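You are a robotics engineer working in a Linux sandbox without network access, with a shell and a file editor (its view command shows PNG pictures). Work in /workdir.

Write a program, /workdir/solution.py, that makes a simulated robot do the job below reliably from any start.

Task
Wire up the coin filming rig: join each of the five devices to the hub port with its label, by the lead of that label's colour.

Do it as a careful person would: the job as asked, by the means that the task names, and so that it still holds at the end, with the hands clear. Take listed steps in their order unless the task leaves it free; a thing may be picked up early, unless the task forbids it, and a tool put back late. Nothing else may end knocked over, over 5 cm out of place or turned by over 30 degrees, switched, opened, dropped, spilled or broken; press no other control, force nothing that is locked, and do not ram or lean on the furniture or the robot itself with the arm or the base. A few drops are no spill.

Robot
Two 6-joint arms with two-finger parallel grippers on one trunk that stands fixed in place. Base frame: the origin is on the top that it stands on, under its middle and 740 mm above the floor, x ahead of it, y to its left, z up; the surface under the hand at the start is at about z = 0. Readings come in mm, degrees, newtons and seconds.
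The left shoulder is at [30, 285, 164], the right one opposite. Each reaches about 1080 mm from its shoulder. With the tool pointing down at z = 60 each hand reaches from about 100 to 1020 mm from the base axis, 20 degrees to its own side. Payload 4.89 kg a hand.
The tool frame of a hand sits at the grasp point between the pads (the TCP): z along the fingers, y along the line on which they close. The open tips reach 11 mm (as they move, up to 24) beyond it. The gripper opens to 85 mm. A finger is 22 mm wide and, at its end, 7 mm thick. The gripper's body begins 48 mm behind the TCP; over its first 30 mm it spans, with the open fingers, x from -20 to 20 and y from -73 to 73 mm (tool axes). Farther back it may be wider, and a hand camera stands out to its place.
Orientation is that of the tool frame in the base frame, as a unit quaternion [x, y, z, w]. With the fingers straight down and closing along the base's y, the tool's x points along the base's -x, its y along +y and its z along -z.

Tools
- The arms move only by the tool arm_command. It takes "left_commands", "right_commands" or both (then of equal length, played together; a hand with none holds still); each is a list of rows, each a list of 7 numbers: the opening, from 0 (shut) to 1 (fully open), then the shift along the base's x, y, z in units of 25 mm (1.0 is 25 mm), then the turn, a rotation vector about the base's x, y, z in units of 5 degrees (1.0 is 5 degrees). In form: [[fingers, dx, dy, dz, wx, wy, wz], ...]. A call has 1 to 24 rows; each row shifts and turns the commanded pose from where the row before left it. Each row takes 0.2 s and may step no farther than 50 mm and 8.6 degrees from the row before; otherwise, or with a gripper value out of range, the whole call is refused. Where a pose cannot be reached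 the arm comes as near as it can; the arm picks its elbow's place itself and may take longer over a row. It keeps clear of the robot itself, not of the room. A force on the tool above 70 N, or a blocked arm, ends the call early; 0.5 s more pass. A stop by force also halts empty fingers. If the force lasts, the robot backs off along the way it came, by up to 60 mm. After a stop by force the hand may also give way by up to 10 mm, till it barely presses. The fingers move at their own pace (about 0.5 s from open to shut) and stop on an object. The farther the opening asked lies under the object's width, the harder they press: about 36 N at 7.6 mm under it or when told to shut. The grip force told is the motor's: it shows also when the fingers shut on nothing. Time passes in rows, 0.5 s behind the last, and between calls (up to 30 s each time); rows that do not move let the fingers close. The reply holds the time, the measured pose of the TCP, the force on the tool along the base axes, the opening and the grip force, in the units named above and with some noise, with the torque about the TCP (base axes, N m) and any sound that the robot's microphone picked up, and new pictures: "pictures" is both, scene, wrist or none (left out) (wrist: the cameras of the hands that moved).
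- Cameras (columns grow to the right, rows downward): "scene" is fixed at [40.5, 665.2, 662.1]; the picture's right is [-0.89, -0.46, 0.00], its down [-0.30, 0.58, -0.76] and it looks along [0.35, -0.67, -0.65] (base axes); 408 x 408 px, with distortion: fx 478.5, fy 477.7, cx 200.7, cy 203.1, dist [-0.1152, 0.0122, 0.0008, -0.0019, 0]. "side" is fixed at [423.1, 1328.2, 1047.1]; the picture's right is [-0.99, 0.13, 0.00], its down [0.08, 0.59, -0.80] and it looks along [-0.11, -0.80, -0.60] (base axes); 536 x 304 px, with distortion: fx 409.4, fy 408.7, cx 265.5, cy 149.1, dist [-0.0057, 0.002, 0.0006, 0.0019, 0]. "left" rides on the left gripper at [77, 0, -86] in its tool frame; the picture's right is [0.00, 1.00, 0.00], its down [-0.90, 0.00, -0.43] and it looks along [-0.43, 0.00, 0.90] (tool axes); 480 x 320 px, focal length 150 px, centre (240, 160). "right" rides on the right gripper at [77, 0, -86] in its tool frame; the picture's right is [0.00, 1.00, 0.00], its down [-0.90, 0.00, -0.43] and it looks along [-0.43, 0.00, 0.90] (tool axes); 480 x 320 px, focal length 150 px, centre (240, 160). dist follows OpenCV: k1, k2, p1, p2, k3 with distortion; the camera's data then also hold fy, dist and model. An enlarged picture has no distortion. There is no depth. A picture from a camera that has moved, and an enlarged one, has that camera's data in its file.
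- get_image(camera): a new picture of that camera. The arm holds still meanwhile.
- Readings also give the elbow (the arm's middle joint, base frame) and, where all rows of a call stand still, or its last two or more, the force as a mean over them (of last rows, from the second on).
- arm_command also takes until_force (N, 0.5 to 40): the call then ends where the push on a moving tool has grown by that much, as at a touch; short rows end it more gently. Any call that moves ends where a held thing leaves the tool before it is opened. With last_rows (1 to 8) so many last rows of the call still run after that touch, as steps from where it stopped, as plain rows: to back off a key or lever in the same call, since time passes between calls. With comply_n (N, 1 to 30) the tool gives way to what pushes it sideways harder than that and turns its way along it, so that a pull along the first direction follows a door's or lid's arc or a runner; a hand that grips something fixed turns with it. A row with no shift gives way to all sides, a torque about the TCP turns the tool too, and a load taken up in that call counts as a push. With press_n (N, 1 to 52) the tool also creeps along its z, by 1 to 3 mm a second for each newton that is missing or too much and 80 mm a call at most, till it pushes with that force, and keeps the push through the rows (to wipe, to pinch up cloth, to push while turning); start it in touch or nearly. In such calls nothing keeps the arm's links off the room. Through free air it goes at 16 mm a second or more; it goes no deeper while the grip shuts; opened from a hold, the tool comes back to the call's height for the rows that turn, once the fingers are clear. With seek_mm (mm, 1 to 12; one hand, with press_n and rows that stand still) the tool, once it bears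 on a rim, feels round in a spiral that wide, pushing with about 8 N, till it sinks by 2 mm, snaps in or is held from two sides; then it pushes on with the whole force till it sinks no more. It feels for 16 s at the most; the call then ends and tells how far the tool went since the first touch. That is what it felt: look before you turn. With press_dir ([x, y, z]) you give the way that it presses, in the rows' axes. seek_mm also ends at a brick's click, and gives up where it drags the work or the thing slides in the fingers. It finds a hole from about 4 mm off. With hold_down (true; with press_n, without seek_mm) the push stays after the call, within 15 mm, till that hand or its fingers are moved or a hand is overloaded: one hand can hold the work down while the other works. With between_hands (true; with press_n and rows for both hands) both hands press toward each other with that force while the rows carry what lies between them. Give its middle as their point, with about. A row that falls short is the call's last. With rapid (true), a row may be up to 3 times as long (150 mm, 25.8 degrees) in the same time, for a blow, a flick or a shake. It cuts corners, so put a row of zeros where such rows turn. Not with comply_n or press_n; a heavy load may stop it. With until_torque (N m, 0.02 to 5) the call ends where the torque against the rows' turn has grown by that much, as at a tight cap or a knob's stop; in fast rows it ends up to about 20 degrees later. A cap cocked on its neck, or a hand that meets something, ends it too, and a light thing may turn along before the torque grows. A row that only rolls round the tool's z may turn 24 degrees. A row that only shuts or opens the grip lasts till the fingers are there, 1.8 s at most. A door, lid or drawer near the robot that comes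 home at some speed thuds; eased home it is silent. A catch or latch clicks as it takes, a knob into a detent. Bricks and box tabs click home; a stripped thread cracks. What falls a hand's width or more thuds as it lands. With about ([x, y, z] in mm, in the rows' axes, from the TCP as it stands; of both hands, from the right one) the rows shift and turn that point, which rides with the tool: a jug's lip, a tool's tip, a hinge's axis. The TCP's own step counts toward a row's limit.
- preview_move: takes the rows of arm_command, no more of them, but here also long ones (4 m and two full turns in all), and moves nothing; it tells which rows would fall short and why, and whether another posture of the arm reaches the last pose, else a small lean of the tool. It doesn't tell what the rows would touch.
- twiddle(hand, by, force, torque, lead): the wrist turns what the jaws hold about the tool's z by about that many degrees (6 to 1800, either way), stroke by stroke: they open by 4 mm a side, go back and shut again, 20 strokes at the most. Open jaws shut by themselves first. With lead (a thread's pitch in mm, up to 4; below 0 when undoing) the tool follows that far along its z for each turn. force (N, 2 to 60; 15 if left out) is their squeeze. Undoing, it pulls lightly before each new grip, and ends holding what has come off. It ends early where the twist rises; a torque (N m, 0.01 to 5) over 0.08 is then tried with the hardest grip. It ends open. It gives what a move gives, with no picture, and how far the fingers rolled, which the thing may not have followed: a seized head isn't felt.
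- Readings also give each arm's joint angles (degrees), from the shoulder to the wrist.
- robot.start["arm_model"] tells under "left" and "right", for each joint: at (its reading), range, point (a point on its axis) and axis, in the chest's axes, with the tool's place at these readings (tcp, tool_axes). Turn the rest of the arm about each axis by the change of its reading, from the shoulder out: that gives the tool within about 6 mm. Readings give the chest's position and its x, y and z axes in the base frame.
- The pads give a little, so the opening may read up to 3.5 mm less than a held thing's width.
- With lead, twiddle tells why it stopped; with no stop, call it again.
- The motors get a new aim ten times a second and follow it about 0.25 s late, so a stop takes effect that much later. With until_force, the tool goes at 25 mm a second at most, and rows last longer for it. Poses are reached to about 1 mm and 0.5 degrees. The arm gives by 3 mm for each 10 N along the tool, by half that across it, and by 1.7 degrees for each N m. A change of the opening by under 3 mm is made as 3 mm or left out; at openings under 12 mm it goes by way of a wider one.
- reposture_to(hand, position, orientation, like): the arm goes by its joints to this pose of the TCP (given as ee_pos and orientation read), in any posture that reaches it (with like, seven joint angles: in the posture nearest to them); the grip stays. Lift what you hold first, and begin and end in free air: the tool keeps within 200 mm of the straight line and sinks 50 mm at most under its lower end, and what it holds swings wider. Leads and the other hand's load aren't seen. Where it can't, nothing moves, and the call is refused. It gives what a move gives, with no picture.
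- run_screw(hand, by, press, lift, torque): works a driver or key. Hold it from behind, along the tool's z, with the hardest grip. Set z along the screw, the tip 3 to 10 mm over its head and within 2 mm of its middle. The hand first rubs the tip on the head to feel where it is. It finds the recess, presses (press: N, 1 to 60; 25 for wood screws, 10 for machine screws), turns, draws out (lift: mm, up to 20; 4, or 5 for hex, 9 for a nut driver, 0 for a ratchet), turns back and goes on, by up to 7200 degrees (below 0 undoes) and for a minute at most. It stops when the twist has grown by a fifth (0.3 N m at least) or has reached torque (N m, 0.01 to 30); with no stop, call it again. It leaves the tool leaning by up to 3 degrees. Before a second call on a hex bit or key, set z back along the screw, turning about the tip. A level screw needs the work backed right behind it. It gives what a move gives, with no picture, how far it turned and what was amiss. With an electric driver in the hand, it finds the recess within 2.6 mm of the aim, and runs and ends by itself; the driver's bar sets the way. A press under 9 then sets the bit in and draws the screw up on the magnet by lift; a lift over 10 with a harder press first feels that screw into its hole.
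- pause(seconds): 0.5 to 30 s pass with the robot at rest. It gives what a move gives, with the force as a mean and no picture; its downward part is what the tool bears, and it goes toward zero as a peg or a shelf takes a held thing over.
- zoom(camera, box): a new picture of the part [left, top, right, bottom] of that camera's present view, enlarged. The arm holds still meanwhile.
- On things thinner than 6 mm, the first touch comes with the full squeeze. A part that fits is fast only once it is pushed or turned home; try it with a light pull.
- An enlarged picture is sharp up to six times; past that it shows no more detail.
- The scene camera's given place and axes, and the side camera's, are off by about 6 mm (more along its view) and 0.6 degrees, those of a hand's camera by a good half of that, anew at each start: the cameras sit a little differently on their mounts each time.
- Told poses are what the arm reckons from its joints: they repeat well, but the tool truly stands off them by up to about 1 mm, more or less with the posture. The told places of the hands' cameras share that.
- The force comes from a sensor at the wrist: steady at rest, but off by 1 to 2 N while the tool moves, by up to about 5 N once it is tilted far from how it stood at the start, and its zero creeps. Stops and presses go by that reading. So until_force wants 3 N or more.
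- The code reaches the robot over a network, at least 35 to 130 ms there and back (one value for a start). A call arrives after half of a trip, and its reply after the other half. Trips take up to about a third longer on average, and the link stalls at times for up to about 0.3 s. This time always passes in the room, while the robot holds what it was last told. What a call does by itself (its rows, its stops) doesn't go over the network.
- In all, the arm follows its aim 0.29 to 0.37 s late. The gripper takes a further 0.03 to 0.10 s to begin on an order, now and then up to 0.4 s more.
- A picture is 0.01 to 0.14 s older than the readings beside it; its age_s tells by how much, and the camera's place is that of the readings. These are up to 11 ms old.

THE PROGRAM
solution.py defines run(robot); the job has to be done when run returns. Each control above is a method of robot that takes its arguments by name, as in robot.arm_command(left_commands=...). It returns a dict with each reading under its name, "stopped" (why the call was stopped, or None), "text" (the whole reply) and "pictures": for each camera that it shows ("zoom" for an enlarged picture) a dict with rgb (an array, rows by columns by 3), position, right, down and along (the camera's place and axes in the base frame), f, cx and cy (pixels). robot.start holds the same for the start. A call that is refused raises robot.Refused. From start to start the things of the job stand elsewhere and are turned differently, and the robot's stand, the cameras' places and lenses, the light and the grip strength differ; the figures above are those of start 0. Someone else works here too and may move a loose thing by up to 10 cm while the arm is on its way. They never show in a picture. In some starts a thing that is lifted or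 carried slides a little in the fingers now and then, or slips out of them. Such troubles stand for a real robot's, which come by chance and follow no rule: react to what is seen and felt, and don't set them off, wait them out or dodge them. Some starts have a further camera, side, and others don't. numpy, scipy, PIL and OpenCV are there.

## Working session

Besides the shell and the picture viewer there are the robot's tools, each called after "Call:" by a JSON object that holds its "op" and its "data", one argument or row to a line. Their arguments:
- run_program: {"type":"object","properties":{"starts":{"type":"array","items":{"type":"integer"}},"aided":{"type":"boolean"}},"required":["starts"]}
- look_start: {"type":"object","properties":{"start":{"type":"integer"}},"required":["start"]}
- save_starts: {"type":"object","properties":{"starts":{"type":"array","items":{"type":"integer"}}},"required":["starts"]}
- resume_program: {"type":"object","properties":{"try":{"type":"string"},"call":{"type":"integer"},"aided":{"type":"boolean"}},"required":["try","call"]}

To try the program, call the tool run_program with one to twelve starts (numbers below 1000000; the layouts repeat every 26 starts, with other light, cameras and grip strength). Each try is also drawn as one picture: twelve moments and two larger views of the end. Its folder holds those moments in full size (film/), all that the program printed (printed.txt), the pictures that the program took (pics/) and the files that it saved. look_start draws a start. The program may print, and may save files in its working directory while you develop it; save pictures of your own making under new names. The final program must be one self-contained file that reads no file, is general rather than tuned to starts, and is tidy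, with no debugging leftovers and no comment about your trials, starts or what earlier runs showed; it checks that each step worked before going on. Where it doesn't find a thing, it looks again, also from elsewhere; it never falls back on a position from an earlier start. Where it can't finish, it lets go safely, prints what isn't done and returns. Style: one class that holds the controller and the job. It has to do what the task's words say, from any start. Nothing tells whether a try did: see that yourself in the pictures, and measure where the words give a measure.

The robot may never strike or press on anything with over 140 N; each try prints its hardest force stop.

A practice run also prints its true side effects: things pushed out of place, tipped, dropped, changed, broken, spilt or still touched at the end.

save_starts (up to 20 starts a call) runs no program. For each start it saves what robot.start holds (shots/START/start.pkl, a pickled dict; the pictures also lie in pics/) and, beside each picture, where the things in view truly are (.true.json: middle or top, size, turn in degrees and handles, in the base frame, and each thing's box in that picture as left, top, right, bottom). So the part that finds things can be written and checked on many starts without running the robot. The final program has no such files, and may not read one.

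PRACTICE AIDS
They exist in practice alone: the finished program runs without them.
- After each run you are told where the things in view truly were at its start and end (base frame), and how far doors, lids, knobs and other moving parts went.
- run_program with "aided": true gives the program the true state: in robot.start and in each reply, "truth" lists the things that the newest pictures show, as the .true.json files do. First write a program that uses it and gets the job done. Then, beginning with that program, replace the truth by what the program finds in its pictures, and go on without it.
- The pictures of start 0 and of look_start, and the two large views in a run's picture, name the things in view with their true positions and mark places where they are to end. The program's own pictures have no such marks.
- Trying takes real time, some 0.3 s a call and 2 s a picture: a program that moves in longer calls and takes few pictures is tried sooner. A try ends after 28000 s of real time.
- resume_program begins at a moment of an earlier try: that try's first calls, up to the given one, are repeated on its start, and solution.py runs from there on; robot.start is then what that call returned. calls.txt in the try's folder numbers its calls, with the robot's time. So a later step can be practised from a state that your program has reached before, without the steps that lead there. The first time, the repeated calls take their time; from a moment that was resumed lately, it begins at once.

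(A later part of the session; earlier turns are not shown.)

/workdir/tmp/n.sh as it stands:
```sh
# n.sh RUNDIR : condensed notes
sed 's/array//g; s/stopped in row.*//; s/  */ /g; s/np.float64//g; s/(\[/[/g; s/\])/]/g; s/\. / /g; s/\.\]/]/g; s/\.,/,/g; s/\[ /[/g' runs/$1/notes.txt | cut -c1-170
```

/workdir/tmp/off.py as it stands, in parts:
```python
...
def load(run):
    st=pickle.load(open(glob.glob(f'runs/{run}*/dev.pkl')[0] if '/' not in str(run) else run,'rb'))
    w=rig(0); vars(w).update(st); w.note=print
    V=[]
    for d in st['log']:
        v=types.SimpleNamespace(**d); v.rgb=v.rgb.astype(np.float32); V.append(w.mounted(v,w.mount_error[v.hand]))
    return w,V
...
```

Call:
{"op": "run_program", "data": {
  "starts": [1,11,17,2,3,4,5,7]
}}

```text
start 1: the program ran to its end; ended at 812 s after 541 calls; force stops 0; side effects: none; picture: runs/025_start1/film.png
truly, at the start (base frame, mm): yellow lead middle [313.0, 328.0, 10.0]; yellow plug middle [246.0, 415.0, 6.0], turned 28.0 degrees; yellow plug middle [287.0, 437.0, 6.0], turned 28.0 degrees; red lead middle [213.0, 174.0, 6.0]; red plug middle [175.0, 297.0, 6.0], turned 2.0 degrees; red plug middle [223.0, 305.0, 6.0], turned 7.0 degrees; blue lead middle [200.0, 174.0, 3.0]; blue plug middle [115.0, 79.0, 6.0], turned 150.0 degrees; blue plug middle [154.0, 55.0, 6.0], turned 151.0 degrees; white lead middle [266.0, 51.0, 4.0]; white plug middle [242.0, -71.0, 7.0], turned 177.0 degrees; white plug middle [282.0, -77.0, 6.0], turned 176.0 degrees; green lead middle [222.0, -89.0, 3.0]; green plug middle [138.0, -188.0, 6.0], turned 151.0 degrees; green plug middle [178.0, -212.0, 6.0], turned 150.0 degrees; preview monitor middle [398.0, -134.0, 91.0], turned -90.0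 degrees
truly, at the end (base frame, mm): yellow lead middle [270.0, 279.0, 16.0]; yellow plug middle [349.0, 435.0, 26.0], turned -80.0 degrees; yellow plug middle [353.0, 136.0, 26.0], turned -91.0 degrees; red lead middle [287.0, 172.0, 20.0]; red plug middle [351.0, 319.0, 26.0], turned -89.0 degrees; red plug middle [355.0, 98.0, 26.0], turned -90.0 degrees; blue lead middle [247.0, 126.0, 14.0]; blue plug middle [352.0, 60.0, 26.0], turned -90.0 degrees; blue plug middle [334.0, 219.0, 26.0], turned -84.0 degrees; white lead middle [284.0, 14.0, 9.0]; white plug middle [352.0, -134.0, 26.0], turned -91.0 degrees; white plug middle [355.0, 11.0, 6.0], turned -174.0 degrees; green lead middle [261.0, -149.0, 12.0]; green plug middle [353.0, -278.0, 26.0], turned -88.0 degrees; green plug middle [354.0, -16.0, 26.0], turned -90.0 degrees; video camera middle [414.0, -276.0, 110.0], turned -88.0 degrees
[60] SETBACK something lies beside the red lead
[256] SETBACK something lies beside the red lead
[382] SETBACK the red port of the microphone is not where it was
[492] SETBACK the left arm was stopped on its way (stopped in row 4 (left hand): the force on the tool changed by as much as was asked; the commanded pose now lies on the row's line, as far along as the tool got)
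[646] SETBACK the left arm was stopped on its way (stopped in row 14 (left hand): the force on the tool changed by as much as was asked; the commanded pose now lies on the row's line, as far along as the tool got)
[812] filled 9
real 1812

start 11: the program ran to its end; ended at 509 s after 355 calls; force stops 0; side effects: none; picture: runs/025_start11/film.png
truly, at the start (base frame, mm): yellow lead middle [151.0, 248.0, 3.0]; yellow plug middle [206.0, 363.0, 6.0], turned -36.0 degrees; yellow plug middle [244.0, 336.0, 6.0], turned -36.0 degrees; red lead middle [321.0, 22.0, 3.0]; red plug middle [334.0, 153.0, 6.0], turned -21.0 degrees; red plug middle [378.0, 136.0, 6.0], turned -10.0 degrees; blue lead middle [178.0, -40.0, 3.0]; blue plug middle [184.0, -168.0, 6.0], turned -167.0 degrees; blue plug middle [229.0, -157.0, 6.0], turned -167.0 degrees; white lead middle [314.0, -92.0, 3.0]; white plug middle [292.0, -227.0, 6.0], turned -178.0 degrees; white plug middle [338.0, -205.0, 6.0], turned 171.0 degrees; green lead middle [207.0, -228.0, 25.0]; green plug middle [208.0, -337.0, 6.0], turned -155.0 degrees; green plug middle [250.0, -318.0, 6.0], turned -155.0 degrees; microphone middle [465.0, 220.0, 96.0], turned -90.0 degrees
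truly, at the end (base frame, mm): yellow lead middle [304.0, 184.0, 12.0]; yellow plug middle [399.0, 340.0, 26.0], turned -80.0 degrees; yellow plug middle [403.0, 36.0, 26.0], turned -90.0 degrees; red lead middle [318.0, 77.0, 13.0]; red plug middle [405.0, 219.0, 26.0], turned -89.0 degrees; red plug middle [405.0, -2.0, 26.0], turned -91.0 degrees; blue lead middle [282.0, 41.0, 13.0]; blue plug middle [402.0, -40.0, 26.0], turned -90.0 degrees; blue plug middle [402.0, 120.0, 26.0], turned -90.0 degrees; white lead middle [304.0, -104.0, 11.0]; white plug middle [402.0, -229.0, 25.0], turned -92.0 degrees; white plug middle [402.0, -78.0, 26.0], turned -90.0 degrees; green lead middle [317.0, -247.0, 24.0]; green plug middle [405.0, -370.0, 26.0], turned -90.0 degrees; green plug middle [404.0, -116.0, 26.0], turned -90.0 degrees; video camera middle [466.0, -370.0, 110.0], turned -90.0 degrees
[509] filled 10
real 1041

start 17: the program ran to its end; ended at 816 s after 630 calls; force stops 0; side effects: none; picture: runs/025_start17/film.png
truly, at the start (base frame, mm): yellow lead middle [306.0, 187.0, 3.0]; yellow plug middle [260.0, 307.0, 6.0], turned 10.0 degrees; yellow plug middle [305.0, 315.0, 6.0], turned 10.0 degrees; red lead middle [240.0, 1.0, 3.0]; red plug middle [228.0, 121.0, 6.0], turned 11.0 degrees; red plug middle [273.0, 130.0, 6.0], turned 11.0 degrees; blue lead middle [248.0, 53.0, 5.0]; blue plug middle [265.0, -39.0, 6.0], turned 160.0 degrees; blue plug middle [310.0, -53.0, 6.0], turned 160.0 degrees; white lead middle [281.0, -154.0, 3.0]; white plug middle [259.0, -280.0, 6.0], turned -179.0 degrees; white plug middle [305.0, -279.0, 6.0], turned -179.0 degrees; green lead middle [231.0, -366.0, 3.0]; green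 plug middle [256.0, -496.0, 6.0], turned 170.0 degrees; video camera middle [396.0, -387.0, 110.0], turned -107.0 degrees; preview monitor middle [415.0, -230.0, 91.0], turned -90.0 degrees
truly, at the end (base frame, mm): yellow lead middle [251.0, 165.0, 13.0]; yellow plug middle [348.0, 321.0, 25.0], turned -86.0 degrees; yellow plug middle [351.0, 36.0, 26.0], turned -91.0 degrees; red lead middle [242.0, 120.0, 11.0]; red plug middle [355.0, 220.0, 26.0], turned -90.0 degrees; red plug middle [353.0, -2.0, 26.0], turned -91.0 degrees; blue lead middle [238.0, 12.0, 10.0]; blue plug middle [348.0, -39.0, 25.0], turned -91.0 degrees; blue plug middle [351.0, 119.0, 25.0], turned -88.0 degrees; white lead middle [252.0, -142.0, 11.0]; white plug middle [353.0, -230.0, 26.0], turned -90.0 degrees; white plug middle [351.0, -78.0, 26.0], turned -89.0 degrees; green lead middle [240.0, -243.0, 12.0]; green plug middle [346.0, -375.0, 26.0], turned -107.0 degrees; green plug middle [353.0, -117.0, 26.0], turned -89.0 degrees; ring light middle [413.0, 324.0, 126.0], turned -87.0 degrees
[174] SETBACK something lies beside the yellow lead
[232] SETBACK something lies beside the blue lead
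[255] SETBACK the fingers have not closed on the red lead as they should
[271] SETBACK the red plug is not as it was seen
[287] SETBACK something lies beside the yellow lead
[306] SETBACK something lies beside the blue lead
[477] SETBACK something lies beside the red lead
[816] filled 10
real 1743

start 2: the program ran to its end; ended at 777 s after 627 calls; force stops 4, the hardest at 83 N; side effects: none; picture: runs/025_start2/film.png
truly, at the start (base frame, mm): yellow lead middle [163.0, 199.0, 3.0]; yellow plug middle [105.0, 312.0, 6.0], turned 17.0 degrees; yellow plug middle [149.0, 326.0, 6.0], turned 17.0 degrees; red lead middle [370.0, 79.0, 3.0]; red plug middle [317.0, 211.0, 6.0], turned 10.0 degrees; red plug middle [370.0, 195.0, 6.0], turned 24.0 degrees; blue lead middle [106.0, 107.0, 3.0]; blue plug middle [140.0, -16.0, 6.0], turned -154.0 degrees; blue plug middle [181.0, 4.0, 6.0], turned -154.0 degrees; white lead middle [361.0, -43.0, 4.0]; white plug middle [305.0, -163.0, 6.0], turned 168.0 degrees; white plug middle [359.0, -168.0, 6.0], turned 161.0 degrees; green lead middle [230.0, -275.0, 3.0]; green plug middle [176.0, -393.0, 6.0], turned 166.0 degrees; green plug middle [221.0, -405.0, 6.0], turned 166.0 degrees; video camera middle [465.0, -320.0, 110.0], turned -90.0 degrees
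truly, at the end (base frame, mm): yellow lead middle [163.0, 199.0, 3.0]; red lead middle [319.0, 111.0, 14.0]; red plug middle [400.0, 249.0, 26.0], turned -81.0 degrees; red plug middle [405.0, 49.0, 26.0], turned 89.0 degrees; blue lead middle [289.0, 65.0, 14.0]; blue plug middle [402.0, 10.0, 26.0], turned -90.0 degrees; blue plug middle [402.0, 168.0, 26.0], turned -89.0 degrees; white lead middle [279.0, -14.0, 10.0]; white plug middle [349.0, -131.0, 25.0], turned -108.0 degrees; white plug middle [402.0, -28.0, 26.0], turned -90.0 degrees; green lead middle [191.0, -116.0, 6.0]; green plug middle [204.0, -288.0, 6.0], turned -172.0 degrees; green plug middle [342.0, -46.0, 8.0], turned -79.0 degrees; video camera middle [465.0, -320.0, 110.0], turned -90.0 degrees; preview monitor middle [411.0, -151.0, 91.0], turned -107.0 degrees; microphone middle [460.0, 259.0, 96.0], turned -81.0 degrees
 along as the tool got)
[234] SETBACK the white plug is not as it was seen
[243] SETBACK the white plug is not as it was seen
[337] SETBACK the white plug is not as it was seen
[363] SETBACK the left arm was stopped on its way (stopped in row 9 (left hand): the force on the tool changed by as much as was asked; the commanded pose now lies on the row's line, as far along as the tool got)
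[386] SETBACK the red plug is not as it was seen
[434] SETBACK the red plug is not as it was seen
[448] SETBACK the fingers have not closed on the red lead as they should
[468] SETBACK the left arm was stopped on its way (stopped in row 2 (left hand): the force on the tool changed by as much as was asked; the commanded pose now lies on the row's line, as far along as the tool got)
[494] SETBACK the left arm was stopped on its way (stopped in row 2 (left hand): the force on the tool changed by as much as was asked; the commanded pose now lies on the row's line, as far along as the tool got)
[523] SETBACK the left arm was stopped on its way (stopped in row 2 (left hand): the force on the tool changed by as much as was asked; the commanded pose now lies on the row's line, as far along as the tool got)
[627] SETBACK the right arm was stopped on its way (stopped in row 2 (right hand): the force on the tool changed by as much as was asked; the commanded pose now lies on the row's line, as far along as the tool got)
[641] SETBACK the green plug is not as it was seen
[649] SETBACK the green plug is not as it was seen
[685] SETBACK the right arm was stopped on its way (stopped in row 3 (right hand): the force on the tool passed its limit at 70 N (the readings are from after the stop); the commanded pose is now the measured one)
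[692] SETBACK the green plug is not as it was seen
[700] SETBACK the right arm was stopped on its way (stopped in row 3 (right hand): the force on the tool passed its limit at 70 N (the readings are from after the stop); the commanded pose is now the measured one)
[707] SETBACK the green plug is not as it was seen
[740] SETBACK the right arm was stopped on its way (stopped in row 4 (right hand): the force on the tool passed its limit at 83 N (the readings are from after the stop); the commanded pose is now the measured one)
[749] SETBACK the right arm was stopped on its way (stopped in row 3 (right hand): the force on the tool passed its limit at 70 N (the readings are from after the stop); the commanded pose is now the measured one)
[776] filled 5
real 1635

start 3: the program ran to its end; ended at 616 s after 431 calls; force stops 0; side effects: none; picture: runs/025_start3/film.png
truly, at the start (base frame, mm): yellow lead middle [244.0, 229.0, 3.0]; yellow plug middle [220.0, 354.0, 6.0], turned 0.0 degrees; yellow plug middle [266.0, 355.0, 6.0], turned 0.0 degrees; red lead middle [304.0, 3.0, 3.0]; red plug middle [314.0, 137.0, 6.0], turned -15.0 degrees; red plug middle [356.0, 117.0, 6.0], turned -12.0 degrees; blue lead middle [144.0, -7.0, 3.0]; blue plug middle [176.0, -131.0, 6.0], turned -155.0 degrees; blue plug middle [217.0, -112.0, 6.0], turned -155.0 degrees; white lead middle [331.0, -62.0, 5.0]; white plug middle [308.0, -185.0, 6.0], turned -175.0 degrees; white plug middle [356.0, -190.0, 6.0], turned -179.0 degrees; green lead middle [214.0, -317.0, 3.0]; green plug middle [174.0, -441.0, 6.0], turned 172.0 degrees; green plug middle [219.0, -447.0, 6.0], turned 172.0 degrees; video microscope middle [465.0, 120.0, 105.0], turned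 -90.0 degrees
truly, at the end (base frame, mm): yellow lead middle [304.0, 183.0, 12.0]; yellow plug middle [403.0, 330.0, 26.0], turned -89.0 degrees; yellow plug middle [403.0, 37.0, 26.0], turned -91.0 degrees; red lead middle [278.0, 103.0, 10.0]; red plug middle [380.0, 218.0, 26.0], turned -90.0 degrees; red plug middle [405.0, -1.0, 26.0], turned -90.0 degrees; blue lead middle [356.0, 72.0, 36.0]; blue plug middle [402.0, -40.0, 26.0], turned -90.0 degrees; blue plug middle [402.0, 119.0, 27.0], turned -87.0 degrees; white lead middle [338.0, 3.0, 22.0]; white plug middle [366.0, -108.0, 6.0], turned -132.0 degrees; white plug middle [402.0, -78.0, 26.0], turned -91.0 degrees; green lead middle [294.0, -243.0, 12.0]; green plug middle [401.0, -376.0, 26.0], turned -95.0 degrees; green plug middle [404.0, -116.0, 26.0], turned -90.0 degrees; microphone middle [441.0, 218.0, 96.0], turned -90.0 degrees
[616] filled 10
real 1359

start 4: the program ran to its end; ended at 562 s after 392 calls; force stops 0; side effects: none; picture: runs/025_start4/film.png
truly, at the start (base frame, mm): yellow lead middle [303.0, 198.0, 3.0]; yellow plug middle [283.0, 296.0, 6.0], turned 37.0 degrees; yellow plug middle [320.0, 324.0, 6.0], turned 37.0 degrees; red lead middle [281.0, 9.0, 3.0]; red plug middle [315.0, 135.0, 6.0], turned -25.0 degrees; red plug middle [356.0, 116.0, 6.0], turned -25.0 degrees; blue lead middle [179.0, 8.0, 3.0]; blue plug middle [204.0, -117.0, 6.0], turned -158.0 degrees; blue plug middle [246.0, -101.0, 6.0], turned -157.0 degrees; white lead middle [364.0, -114.0, 3.0]; white plug middle [294.0, -218.0, 6.0], turned 151.0 degrees; white plug middle [335.0, -240.0, 6.0], turned 151.0 degrees; green lead middle [248.0, -371.0,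 3.0]; video camera middle [459.0, -373.0, 110.0], turned -86.0 degrees; microphone middle [465.0, 220.0, 96.0], turned -90.0 degrees; video microscope middle [465.0, 120.0, 105.0], turned -90.0 degrees
truly, at the end (base frame, mm): yellow lead middle [305.0, 188.0, 13.0]; yellow plug middle [400.0, 329.0, 26.0], turned -86.0 degrees; yellow plug middle [403.0, 36.0, 26.0], turned -90.0 degrees; red lead middle [291.0, 109.0, 11.0]; red plug middle [405.0, 220.0, 26.0], turned -90.0 degrees; red plug middle [405.0, -2.0, 26.0], turned -90.0 degrees; blue lead middle [282.0, 40.0, 13.0]; blue plug middle [403.0, -40.0, 26.0], turned -90.0 degrees; blue plug middle [403.0, 120.0, 26.0], turned -90.0 degrees; white lead middle [283.0, -160.0, 10.0]; white plug middle [402.0, -230.0, 26.0], turned -91.0 degrees; white plug middle [402.0, -78.0, 26.0], turned -90.0 degrees; green lead middle [295.0, -246.0, 12.0]; green plug middle [401.0, -377.0, 25.0], turned -86.0 degrees; green plug middle [405.0, -116.0, 26.0], turned -90.0 degrees; ring light middle [463.0, 333.0, 126.0], turned -86.0 degrees
[562] filled 10
real 1144

start 5: the program ran to its end; ended at 567 s after 395 calls; force stops 0; side effects: none; picture: runs/025_start5/film.png
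truly, at the start (base frame, mm): yellow lead middle [230.0, 288.0, 3.0]; yellow plug middle [172.0, 396.0, 6.0], turned 28.0 degrees; yellow plug middle [213.0, 417.0, 6.0], turned 28.0 degrees; red lead middle [338.0, 112.0, 4.0]; red plug middle [279.0, 223.0, 6.0], turned 11.0 degrees; red plug middle [317.0, 243.0, 6.0], turned 21.0 degrees; blue lead middle [293.0, 140.0, 4.0]; blue plug middle [190.0, 55.0, 6.0], turned 141.0 degrees; blue plug middle [234.0, 32.0, 8.0], turned 135.0 degrees; white lead middle [273.0, -27.0, 3.0]; white plug middle [276.0, -158.0, 6.0], turned -150.0 degrees; white plug middle [316.0, -135.0, 6.0], turned -150.0 degrees; green lead middle [224.0, -253.0, 3.0]; green plug middle [191.0, -378.0, 6.0], turned 176.0 degrees; green plug middle [237.0, -382.0, 6.0], turned 176.0 degrees; preview monitor middle [465.0, -180.0, 91.0], turned -90.0 degrees
truly, at the end (base frame, mm): yellow lead middle [290.0, 228.0, 13.0]; yellow plug middle [377.0, 375.0, 26.0], turned -89.0 degrees; yellow plug middle [403.0, 86.0, 26.0], turned -90.0 degrees; red lead middle [308.0, 153.0, 11.0]; red plug middle [405.0, 270.0, 26.0], turned -89.0 degrees; red plug middle [405.0, 48.0, 26.0], turned -91.0 degrees; blue lead middle [354.0, 98.0, 17.0]; blue plug middle [401.0, 11.0, 26.0], turned -93.0 degrees; blue plug middle [402.0, 170.0, 26.0], turned -90.0 degrees; white lead middle [285.0, -84.0, 10.0]; white plug middle [402.0, -180.0, 26.0], turned -90.0 degrees; white plug middle [402.0, -29.0, 25.0], turned -89.0 degrees; green lead middle [289.0, -179.0, 11.0]; green plug middle [396.0, -315.0, 25.0], turned -107.0 degrees; green plug middle [404.0, -66.0, 26.0], turned -89.0 degrees; video camera middle [455.0, -332.0, 110.0], turned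 -106.0 degrees
[566] filled 10
real 1175

start 7: the program ran to its end; ended at 529 s after 380 calls; force stops 0; side effects: none; picture: runs/025_start7/film.png
truly, at the start (base frame, mm): yellow lead middle [232.0, 229.0, 3.0]; yellow plug middle [181.0, 346.0, 6.0], turned 13.0 degrees; yellow plug middle [226.0, 357.0, 6.0], turned 13.0 degrees; red lead middle [365.0, 57.0, 3.0]; red plug middle [322.0, 172.0, 6.0], turned 23.0 degrees; red plug middle [364.0, 190.0, 6.0], turned 23.0 degrees; blue lead middle [251.0, 4.0, 3.0]; blue plug middle [226.0, -121.0, 6.0], turned 179.0 degrees; blue plug middle [272.0, -122.0, 6.0], turned 179.0 degrees; white lead middle [353.0, -242.0, 3.0]; white plug middle [327.0, -367.0, 6.0], turned 179.0 degrees; white plug middle [373.0, -368.0, 6.0], turned 179.0 degrees; green lead middle [255.0, -375.0, 3.0]; green plug middle [259.0, -505.0, 6.0], turned -168.0 degrees; green plug middle [304.0, -495.0, 6.0], turned -168.0 degrees; video camera middle [459.0, -373.0, 110.0], turned -91.0 degrees
truly, at the end (base frame, mm): yellow lead middle [300.0, 177.0, 14.0]; yellow plug middle [400.0, 323.0, 26.0], turned -85.0 degrees; yellow plug middle [403.0, 36.0, 26.0], turned -91.0 degrees; red lead middle [297.0, 165.0, 6.0]; red plug middle [403.0, 221.0, 26.0], turned -90.0 degrees; red plug middle [404.0, 212.0, 6.0], turned -23.0 degrees; blue lead middle [282.0, 39.0, 11.0]; blue plug middle [402.0, -40.0, 26.0], turned -90.0 degrees; blue plug middle [402.0, 120.0, 26.0], turned -90.0 degrees; white lead middle [316.0, -137.0, 14.0]; white plug middle [402.0, -230.0, 26.0], turned -90.0 degrees; white plug middle [402.0, -79.0, 26.0], turned -87.0 degrees; green lead middle [294.0, -242.0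, 12.0]; green plug middle [401.0, -371.0, 26.0], turned -91.0 degrees; green plug middle [405.0, -116.0, 26.0], turned -90.0 degrees; ring light middle [463.0, 327.0, 126.0], turned -86.0 degrees
[180] SETBACK the left arm was stopped on its way (stopped in row 2 (left hand): the force on the tool changed by as much as was asked; the commanded pose now lies on the row's line, as far along as the tool got)
[287] SETBACK something lies beside the red lead
[444] SETBACK the red plug is not as it was seen
[529] filled 9
real 1084
```

```bash
cd /workdir; sh tmp/n.sh 025_start2 | grep -v -E "slip|\] loose" | cut -c1-150 | head -90
```

```text
[40] {'h': [414, 10, 0], 'y': [415, 370, 1], 'b': [415, 170, -1], 'r': [415, 270, 0], 'g': [415, -320, 0], 'w': [408, -180, -1]} [415.26 10.11] {'left
[45] plan plug_step red red [318 208 100] 2.4 0.0 (12, 'left', [0, 0, -15], [270, -286], -5, [318, 208, 100], [383, 270, -0])
[53] plug [317.16 208.82 6.2 100.44 0.45 -0.3 ] 1.0
[66] port [414.58 270.17 26 0.65] [0.01 -0 0.71] 1.0
[76] pushed [-2.97 -0.15 -1.19 0.16 0.02 0.91] [0.1, -0.2, -2.7]
[80] entered True -0.14 [0.5, 0.2, 0.7]
[83] pushed [-3.02 -0.09 -1.17 0.15 -0.1 0.78] [0.4, 0.1, 1.2]
[89] port [409.72 270.32 26 0.53] [-4.86 0.21 -0.12] 1.0
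[97] pushed [-6.54 -0.42 1.18 0.31 0.24 0.44] [1.2, -0.1, 0.9]
[101] entered False -4.36 [1.6, -0.3, 0.2]
[109] port [415.59 270.34 26 0.61] [5.88 -0.04 0.08] 1.0
[119] pushed [-6.2 -0.18 -3.68 -0.02 0.16 1.48] [0.8, -0.4, -3.6]
[123] entered True -0.36 [1.4, -0.4, 0.6]
[126] pushed [-5.97 -0.14 -3.83 0.02 0.5 1.13] [1.8, 2.5, -1.0]
[130] SETBACK the left arm was stopped on its way (
[138] plan plug_step white hub [356 -117 -96] 1.88 0.0 (20, 'right', [0, 0, -15], [270, 286], 9, [356, -117, -96], [387, -28, 0])
[147] plug [354.26 -120.82 6.37 -81.96 1.04 0.6 ] 0.93
[160] port [414.95 -28.35 26 0.59] [0.79 -0.14 0.46] 1.0
[170] pushed [0.24 0.21 0.15 0.11 0.03 0.61] snap [-2.0, 0.1, 0.2]
[176] plan plug_step white white [294 -94 -80] 1.92 0.0 (20, 'right', [0, 0, -15], [270, 286], -3, [294, -94, -80], [381, -179, -1])
[185] plug [292.5 -97.98 6.24 -78.75 0.59 0.64] 1.0
[198] port [408.75 -179.23 26 -0.98] [1.08 0.32 -0.3 ] 1.0
[208] pushed [6.4 -0.64 -2.18 -0.09 -0.22 1.33] [1.7, -2.1, -2.1]
[212] entered True -0.04 [0.0, -0.1, 1.8]
[215] pushed [6.47 -0.66 -1.94 -0.2 -0.21 1.67] [0.6, 0.2, 1.3]
[220] SETBACK the right arm was stopped on its way (
[228] plan shift_step white white [369 -135 -183] 1.66 0.0 (20, 'right', [180, 0, -10], [270, 286], 9, [369, -135, -183], [319, -210, -152])
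[234] lost [365.98 -135.73 5.99 -164.65 0.04 0.02] 0.14
[234] SETBACK the white plug is not as it was seen
[237] plan shift_step white white [366 -135 -189] 1.91 0.0 (20, 'right', [180, 0, -10], [270, 286], 37, [366, -135, -189], [341, -299, -123])
[243] lost [365.77 -136.26 6 -175.57 0.09 0 ] 0.23
[243] SETBACK the white plug is not as it was seen
[246] plan plug_step blue blue [181 3 -64] 2.4 0.0 (17, 'left', [0, 0, -20], [270, -286], 0, [181, 3, -64], [388, 170, -1])
[253] plug [181.34 3.57 6.08 -64.68 -0.55 0.95] 1.0
[271] port [414.5 168.99 26 1.06] [-0.35 -1.15 1.57] 1.0
[281] pushed [1.95 0.27 -0.55 -0.14 -0.04 0.55] snap [-0.1, 0.7, 0.0]
[287] plan plug_step blue hub [142 -20 -91] 2.4 0.0 (17, 'right', [0, 0, -15], [270, 286], 0, [142, -20, -91], [388, 10, 1])
[295] plug [141.48 -19.27 5.15 -90.4 0.32 1.16] 1.0
[314] port [415.37 9.47 26 0.93] [0.8 -0.4 0.34] 1.0
[324] pushed [1.41 0.73 -0.88 0.1 -0.13 0.65] snap [-0.5, 2.9, 0.5]
[331] plan shift_step white white [367 -136 -189] 1.75 0.0 (20, 'right', [180, 0, -10], [270, 286], 60, [367, -136, -189], [340, -299, -123])
[337] lost [365.64 -136.2 6 -185.97 -0.02 0.08] 0.13
[337] SETBACK the white plug is not as it was seen
[340] plan shift_step red red [390 262 74] 1.75 0.12 (5, 'left', [0, 0, 0], [270, -286], 13, [341, 125, 66], [296, -34, 66])
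[363] SETBACK the left arm was stopped on its way (
[379] plan plug_step red red [384 244 16] 2.07 0.01 (12, 'left', [0, 0, -15], [270, -286], -5, [384, 244, 16], [384, 270, 1])
[386] lost [389.77 239.91 5.18 20.5 6.83 -3.86] 0.4
[386] SETBACK the red plug is not as it was seen
[389] plan plug_step red hub [360 202 57] 2.4 0.01 (12, 'left', [0, 0, -15], [270, -286], -2, [360, 202, 57], [383, 48, 1])
[396] plug [358.51 201.58 7.22 57.25 4.99 0.58] 0.99
[409] port [415.94 48.55 26 -0.6 ] [0.8 0.33 -1.53] 1.0
[420] pushed [0.04 -0.07 0.24 -0.2 0.1 0.7 ] snap [0.7, -0.9, 0.9]
[426] plan plug_step red red [384 243 17] 2.03 0.0 (12, 'left', [0, 0, -15], [270, -286], -5, [384, 243, 17], [384, 270, 1])
[434] lost [388.79 240.24 6.55 22.4 7.62 -2.97] 0.31
[434] SETBACK the red plug is not as it was seen
[436] plan shift_step red red [384 242 25] 1.93 0.01 (5, 'left', [0, 0, 0], [270, -286], 0, [347, 227, 27], [313, 227, 32])
[448] opening 7.2
[448] SETBACK the fingers have not closed on the red lead as they should
[454] plan shift_step red red [384 242 24] 1.96 0.01 (5, 'left', [0, 0, 0], [270, -286], 0, [334, 219, 38], [312, 195, 34])
[468] SETBACK the left arm was stopped on its way (
[478] plan shift_step red red [382 242 21] 1.97 0.01 (5, 'left', [0, 0, 0], [270, -286], 0, [319, 190, 66], [286, 177, 66])
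[494] SETBACK the left arm was stopped on its way (
[505] plan shift_step red red [380 242 17] 1.98 0.0 (5, 'left', [0, 0, 0], [270, -286], 2, [312, 163, 92], [255, 145, 92])
[523] SETBACK the left arm was stopped on its way (
[534] plan plug_step red red [362 251 27] 2.4 0.0 (12, 'left', [0, 0, -15], [270, -286], -5, [362, 251, 27], [384, 270, 1])
[540] plug [360.74 251.51 6.6 26.75 4.01 -1.11] 0.95
[552] port [388.5 247.61 26 9.66] [-27.33 -22.43 9.04] 1.0
[563] pushed [22.43 -0.05 -0.35 0.18 0.02 0.09] snap [-0.2, 0.2, -0.7]
[569] plan shift_step green hub [222 -404 -104] 2.4 0.01 (5, 'right', [0, 0, 0], [270, 286], 3, [263, -249, -108], [284, -162, -108])
[599] plan plug_step green hub [241 -317 -104] 2.4 0.02 (16, 'right', [0, 0, -15], [270, 286], -4, [241, -317, -104], [384, -65, -1])
[607] plug [240.92 -316.85 5.24 -104.37 0.57 0.54] 0.99
[625] port [416.01 -66.13 26 0.75] [1.27 -0.6 1.35] 0.88
[627] SETBACK the right arm was stopped on its way (
[636] plan plug_step green hub [388 -92 8] 2.04 0.05 (16, 'right', [0, 0, -15], [270, 286], 0, [388, -92, 8], [385, -67, 1])
[641] lost [388.16 -91.54 6 7.61 0 0 ] 0.0
[641] SETBACK the green plug is not as it was seen
[644] plan plug_step green hub [388 -92 7] 2.05 0.04 (16, 'right', [0, 0, -15], [270, 286], 0, [388, -92, 7], [385, -67, 1])
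[649] lost [388.19 -91.53 6 7.41 0 0 ] 0.0
[649] SETBACK the green plug is not as it was seen
[652] plan shift_step green hub [388 -92 7] 2.08 0.04 (5, 'right', [0, 0, 0], [270, 286], 5, [349, -99, 12], [318, -89, 17])
[663] blocked 2.4
[679] plan plug_step green hub [365 -91 1] 2.12 0.02 (16, 'right', [0, 0, -15], [270, 286], -1, [365, -91, 1], [385, -67, 1])
[685] SETBACK the right arm was stopped on its way (
[687] plan plug_step green hub [372 -136 -38] 1.76 0.06 (16, 'right', [0, 0, -15], [270, 286], -2, [372, -136, -38], [385, -67, 1])
[692] lost [371.8 -136.02 6 -37.76 0 0 ] 0.0
[692] SETBACK the green plug is not as it was seen
[694] plan plug_step green hub [365 -92 -0] 2.15 0.02 (16, 'right', [0, 0, -15], [270, 286], -1, [365, -92, -0], [385, -67, 1])
[700] SETBACK the right arm was stopped on its way (
[702] plan plug_step green hub [372 -136 -39] 1.72 0.05 (16, 'right', [0, 0, -15], [270, 286], -2, [372, -136, -39], [385, -67, 1])
[707] lost [371.71 -136.06 6 -38.98 0 0 ] 0.0
```

View /workdir/runs/025_start2/film.png

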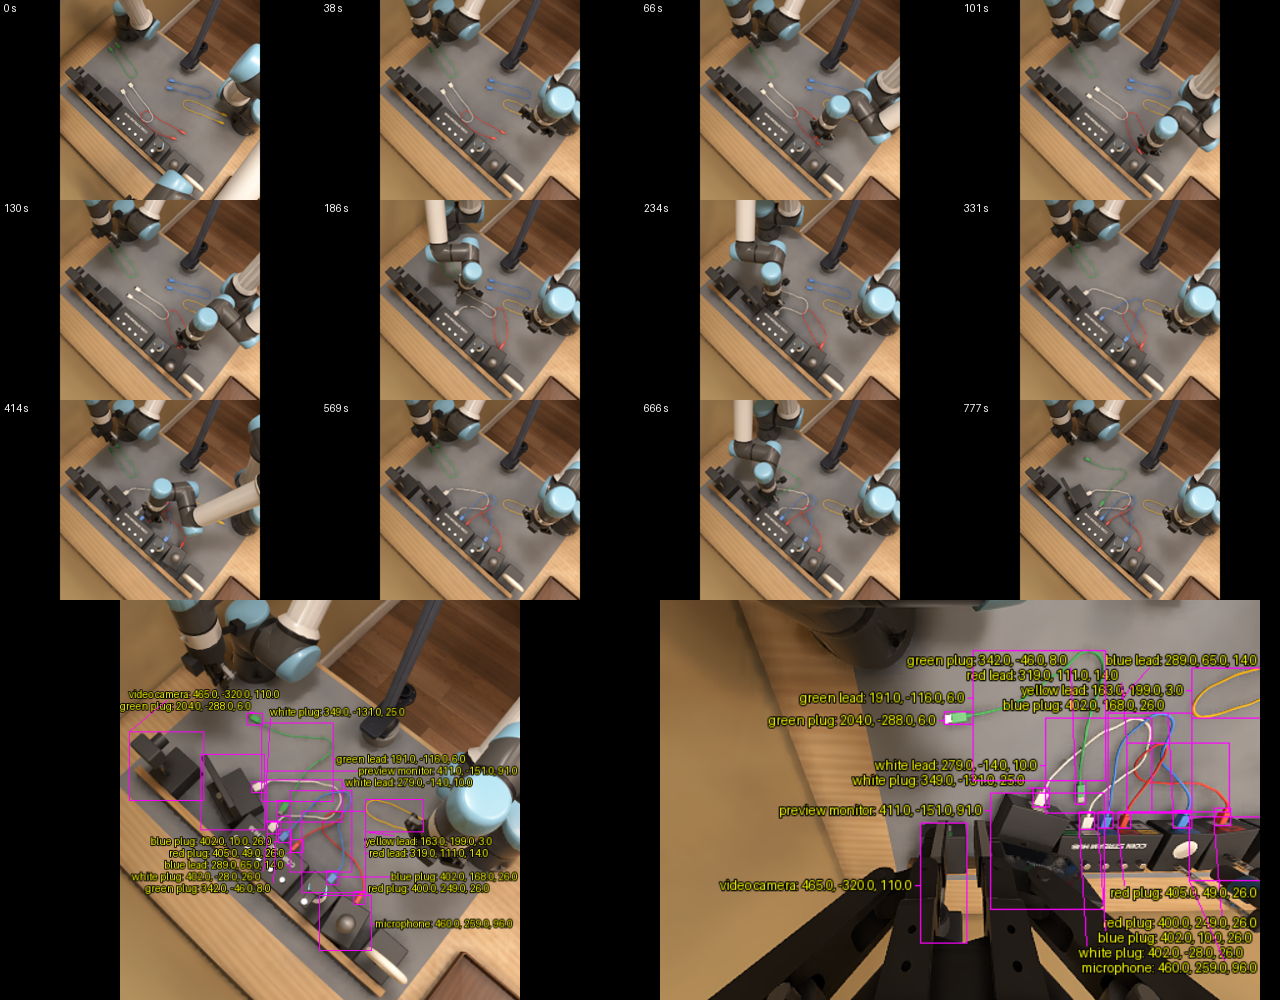

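```bash
cd /workdir && awk '$2>60 && $2<84' runs/025_start2/calls.txt | tr '\n' ';'; awk '$2>196 && $2<221' runs/025_start2/calls.txt | tr '\n' ';'; sh tmp/n.sh 025_start2 | grep -E "slip|loose" | head -12; for s in 1 3 4 5 7 11 17; do sh tmp/n.sh 025_start$s | grep -E "pushed|entered" | grep -v snap | sed "s/^/$s /"; done; python3 - <<'E'
import pickle
for s in range(0,12):
    st=pickle.load(open(f'/workdir/shots/{s}/start.pkl','rb')); print(s,[ (k,st[k]) for k in st if 'force' in k and 'finger' in k],end=' ')
E
```

```text
53 62.1 s arm_command;54 66.2 s arm_command;55 66.3 s zoom;56 66.5 s zoom;57 71.5 s arm_command;58 72.8 s arm_command;59 74.0 s arm_command;60 76.5 s arm_command;61 77.8 s arm_command;62 80.0 s arm_command;63 81.3 s arm_command;64 82.7 s arm_command;140 197.8 s arm_command;141 197.8 s zoom;142 198.0 s zoom;143 203.0 s arm_command;144 204.3 s arm_command;145 205.6 s arm_command;146 208.3 s arm_command;147 209.6 s arm_command;148 212.0 s arm_command;149 213.2 s arm_command;150 214.8 s arm_command;151 217.3 s arm_command;152 219.6 s arm_command;153 220.8 s arm_command;[53] loose [317.06 208.53 6.57 100.5 3.14 -0.76] 1.0
[66] slip [0.04 0.15] [0.23 0.21]
[89] slip [0.46 0.33] [0.23 0.21]
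[109] slip [0.54 0.54] [0.23 0.21]
[147] loose [354.2 -120.64 6.65 -81.89 1.92 2.08] 0.98
[160] slip [-0.1 0.38] [-0 0.23]
[185] loose [292.48 -97.95 6.36 -78.69 0.97 1.55] 1.0
[198] slip [-0.06 -0.65] [0.21 0.48]
[253] loose [181.33 3.56 6.13 -64.71 -1.38 1.94] 1.0
[271] slip [-0.05 0.03] [-0.01 -0.01]
[295] loose [141.34 -19.68 4.68 -90.73 -0.55 1.65] 1.0
[314] slip [0.09 -0.05] [0.11 0.33]
1 [348] pushed [-0.02 0.14 -1.03 0.44 0.18 0.45] [-2.3, -0.2, -1.7]
1 [351] entered True -0.17 [0.7, -0.1, 0.1]
1 [354] pushed [0.5 0.33 -1.34 0.11 0.55 1.48] [-0.7, 1.1, -0.3]
1 [370] pushed [-5.58 -0.44 1.21 0.46 0.37 0.1 ] [0.1, -0.5, -0.2]
1 [374] entered False -4.59 [0.6, -0.6, -0.3]
3 [73] pushed [-7.66 -0.84 -0.64 -0.03 0.02 0.68] [-2.0, -0.2, -0.1]
3 [77] entered False -4.42 [0.0, 0.5, 0.0]
3 [168] pushed [-3.14 0.06 0.47 -0.2 0.16 0.6 ] [-2.1, 1.2, 2.7]
3 [171] entered True -0.23 [0.4, 0.3, 1.8]
3 [174] pushed [-2.83 0.11 0.89 -0.21 0.04 1.75] [-0.7, 0.3, -0.3]
3 [190] pushed [-2.42 -0.15 0.41 -0.11 -0.06 0.37] [-0.7, -0.3, 0.1]
3 [194] entered True -0.24 [0.6, 0.2, 1.2]
3 [197] pushed [-2.32 -0.09 0.56 -0.07 0.28 1.29] [-1.2, 0.4, 0.3]
3 [213] pushed [-9.78 0.4 -3.04 0.11 -0.05 1.29] [-1.5, 0.3, 0.1]
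3 [217] entered False -4.2 [0.2, -0.1, 0.3]
3 [235] pushed [-2.36 0.6 0.27 0.28 0.31 0.59] [-0.9, 2.8, 1.5]
3 [238] entered True -0.2 [-0.3, 3.1, 1.6]
4 [315] pushed [-4.34 0.62 -0.37 0.18 -0.23 0.58] [-1.6, -0.7, -2.0]
4 [318] entered True -0.59 [-0.8, 0.3, -0.7]
4 [321] pushed [-4.48 0.58 -0.19 -0.12 0.06 1.16] [-1.0, -1.1, -1.1]
4 [336] pushed [-8.25 0.76 2.65 0.01 -0.21 0.46] [-0.8, 0.7, -0.4]
4 [340] entered False -5.84 [0.9, 0.3, -0.7]
0 [('left_finger_force', 0.0), ('right_finger_force', 0.0)] 1 [('left_finger_force', 0.1), ('right_finger_force', 0.1)] 2 [('left_finger_force', 0.0), ('right_finger_force', 0.0)] 3 [('left_finger_force', 0.1), ('right_finger_force', 0.1)] 4 [('left_finger_force', 0.1), ('right_finger_force', 0.1)] 5 [('left_finger_force', 0.0), ('right_finger_force', 0.0)] 6 [('left_finger_force', 0.1), ('right_finger_force', 0.1)] 7 [('left_finger_force', 0.1), ('right_finger_force', 0.0)] 8 [('left_finger_force', 0.1), ('right_finger_force', 0.1)] 9 [('left_finger_force', 0.1), ('right_finger_force', 0.2)] 10 [('left_finger_force', 0.0), ('right_finger_force', 0.1)] 11 [('left_finger_force', 0.1), ('right_finger_force', 0.0)] 
```

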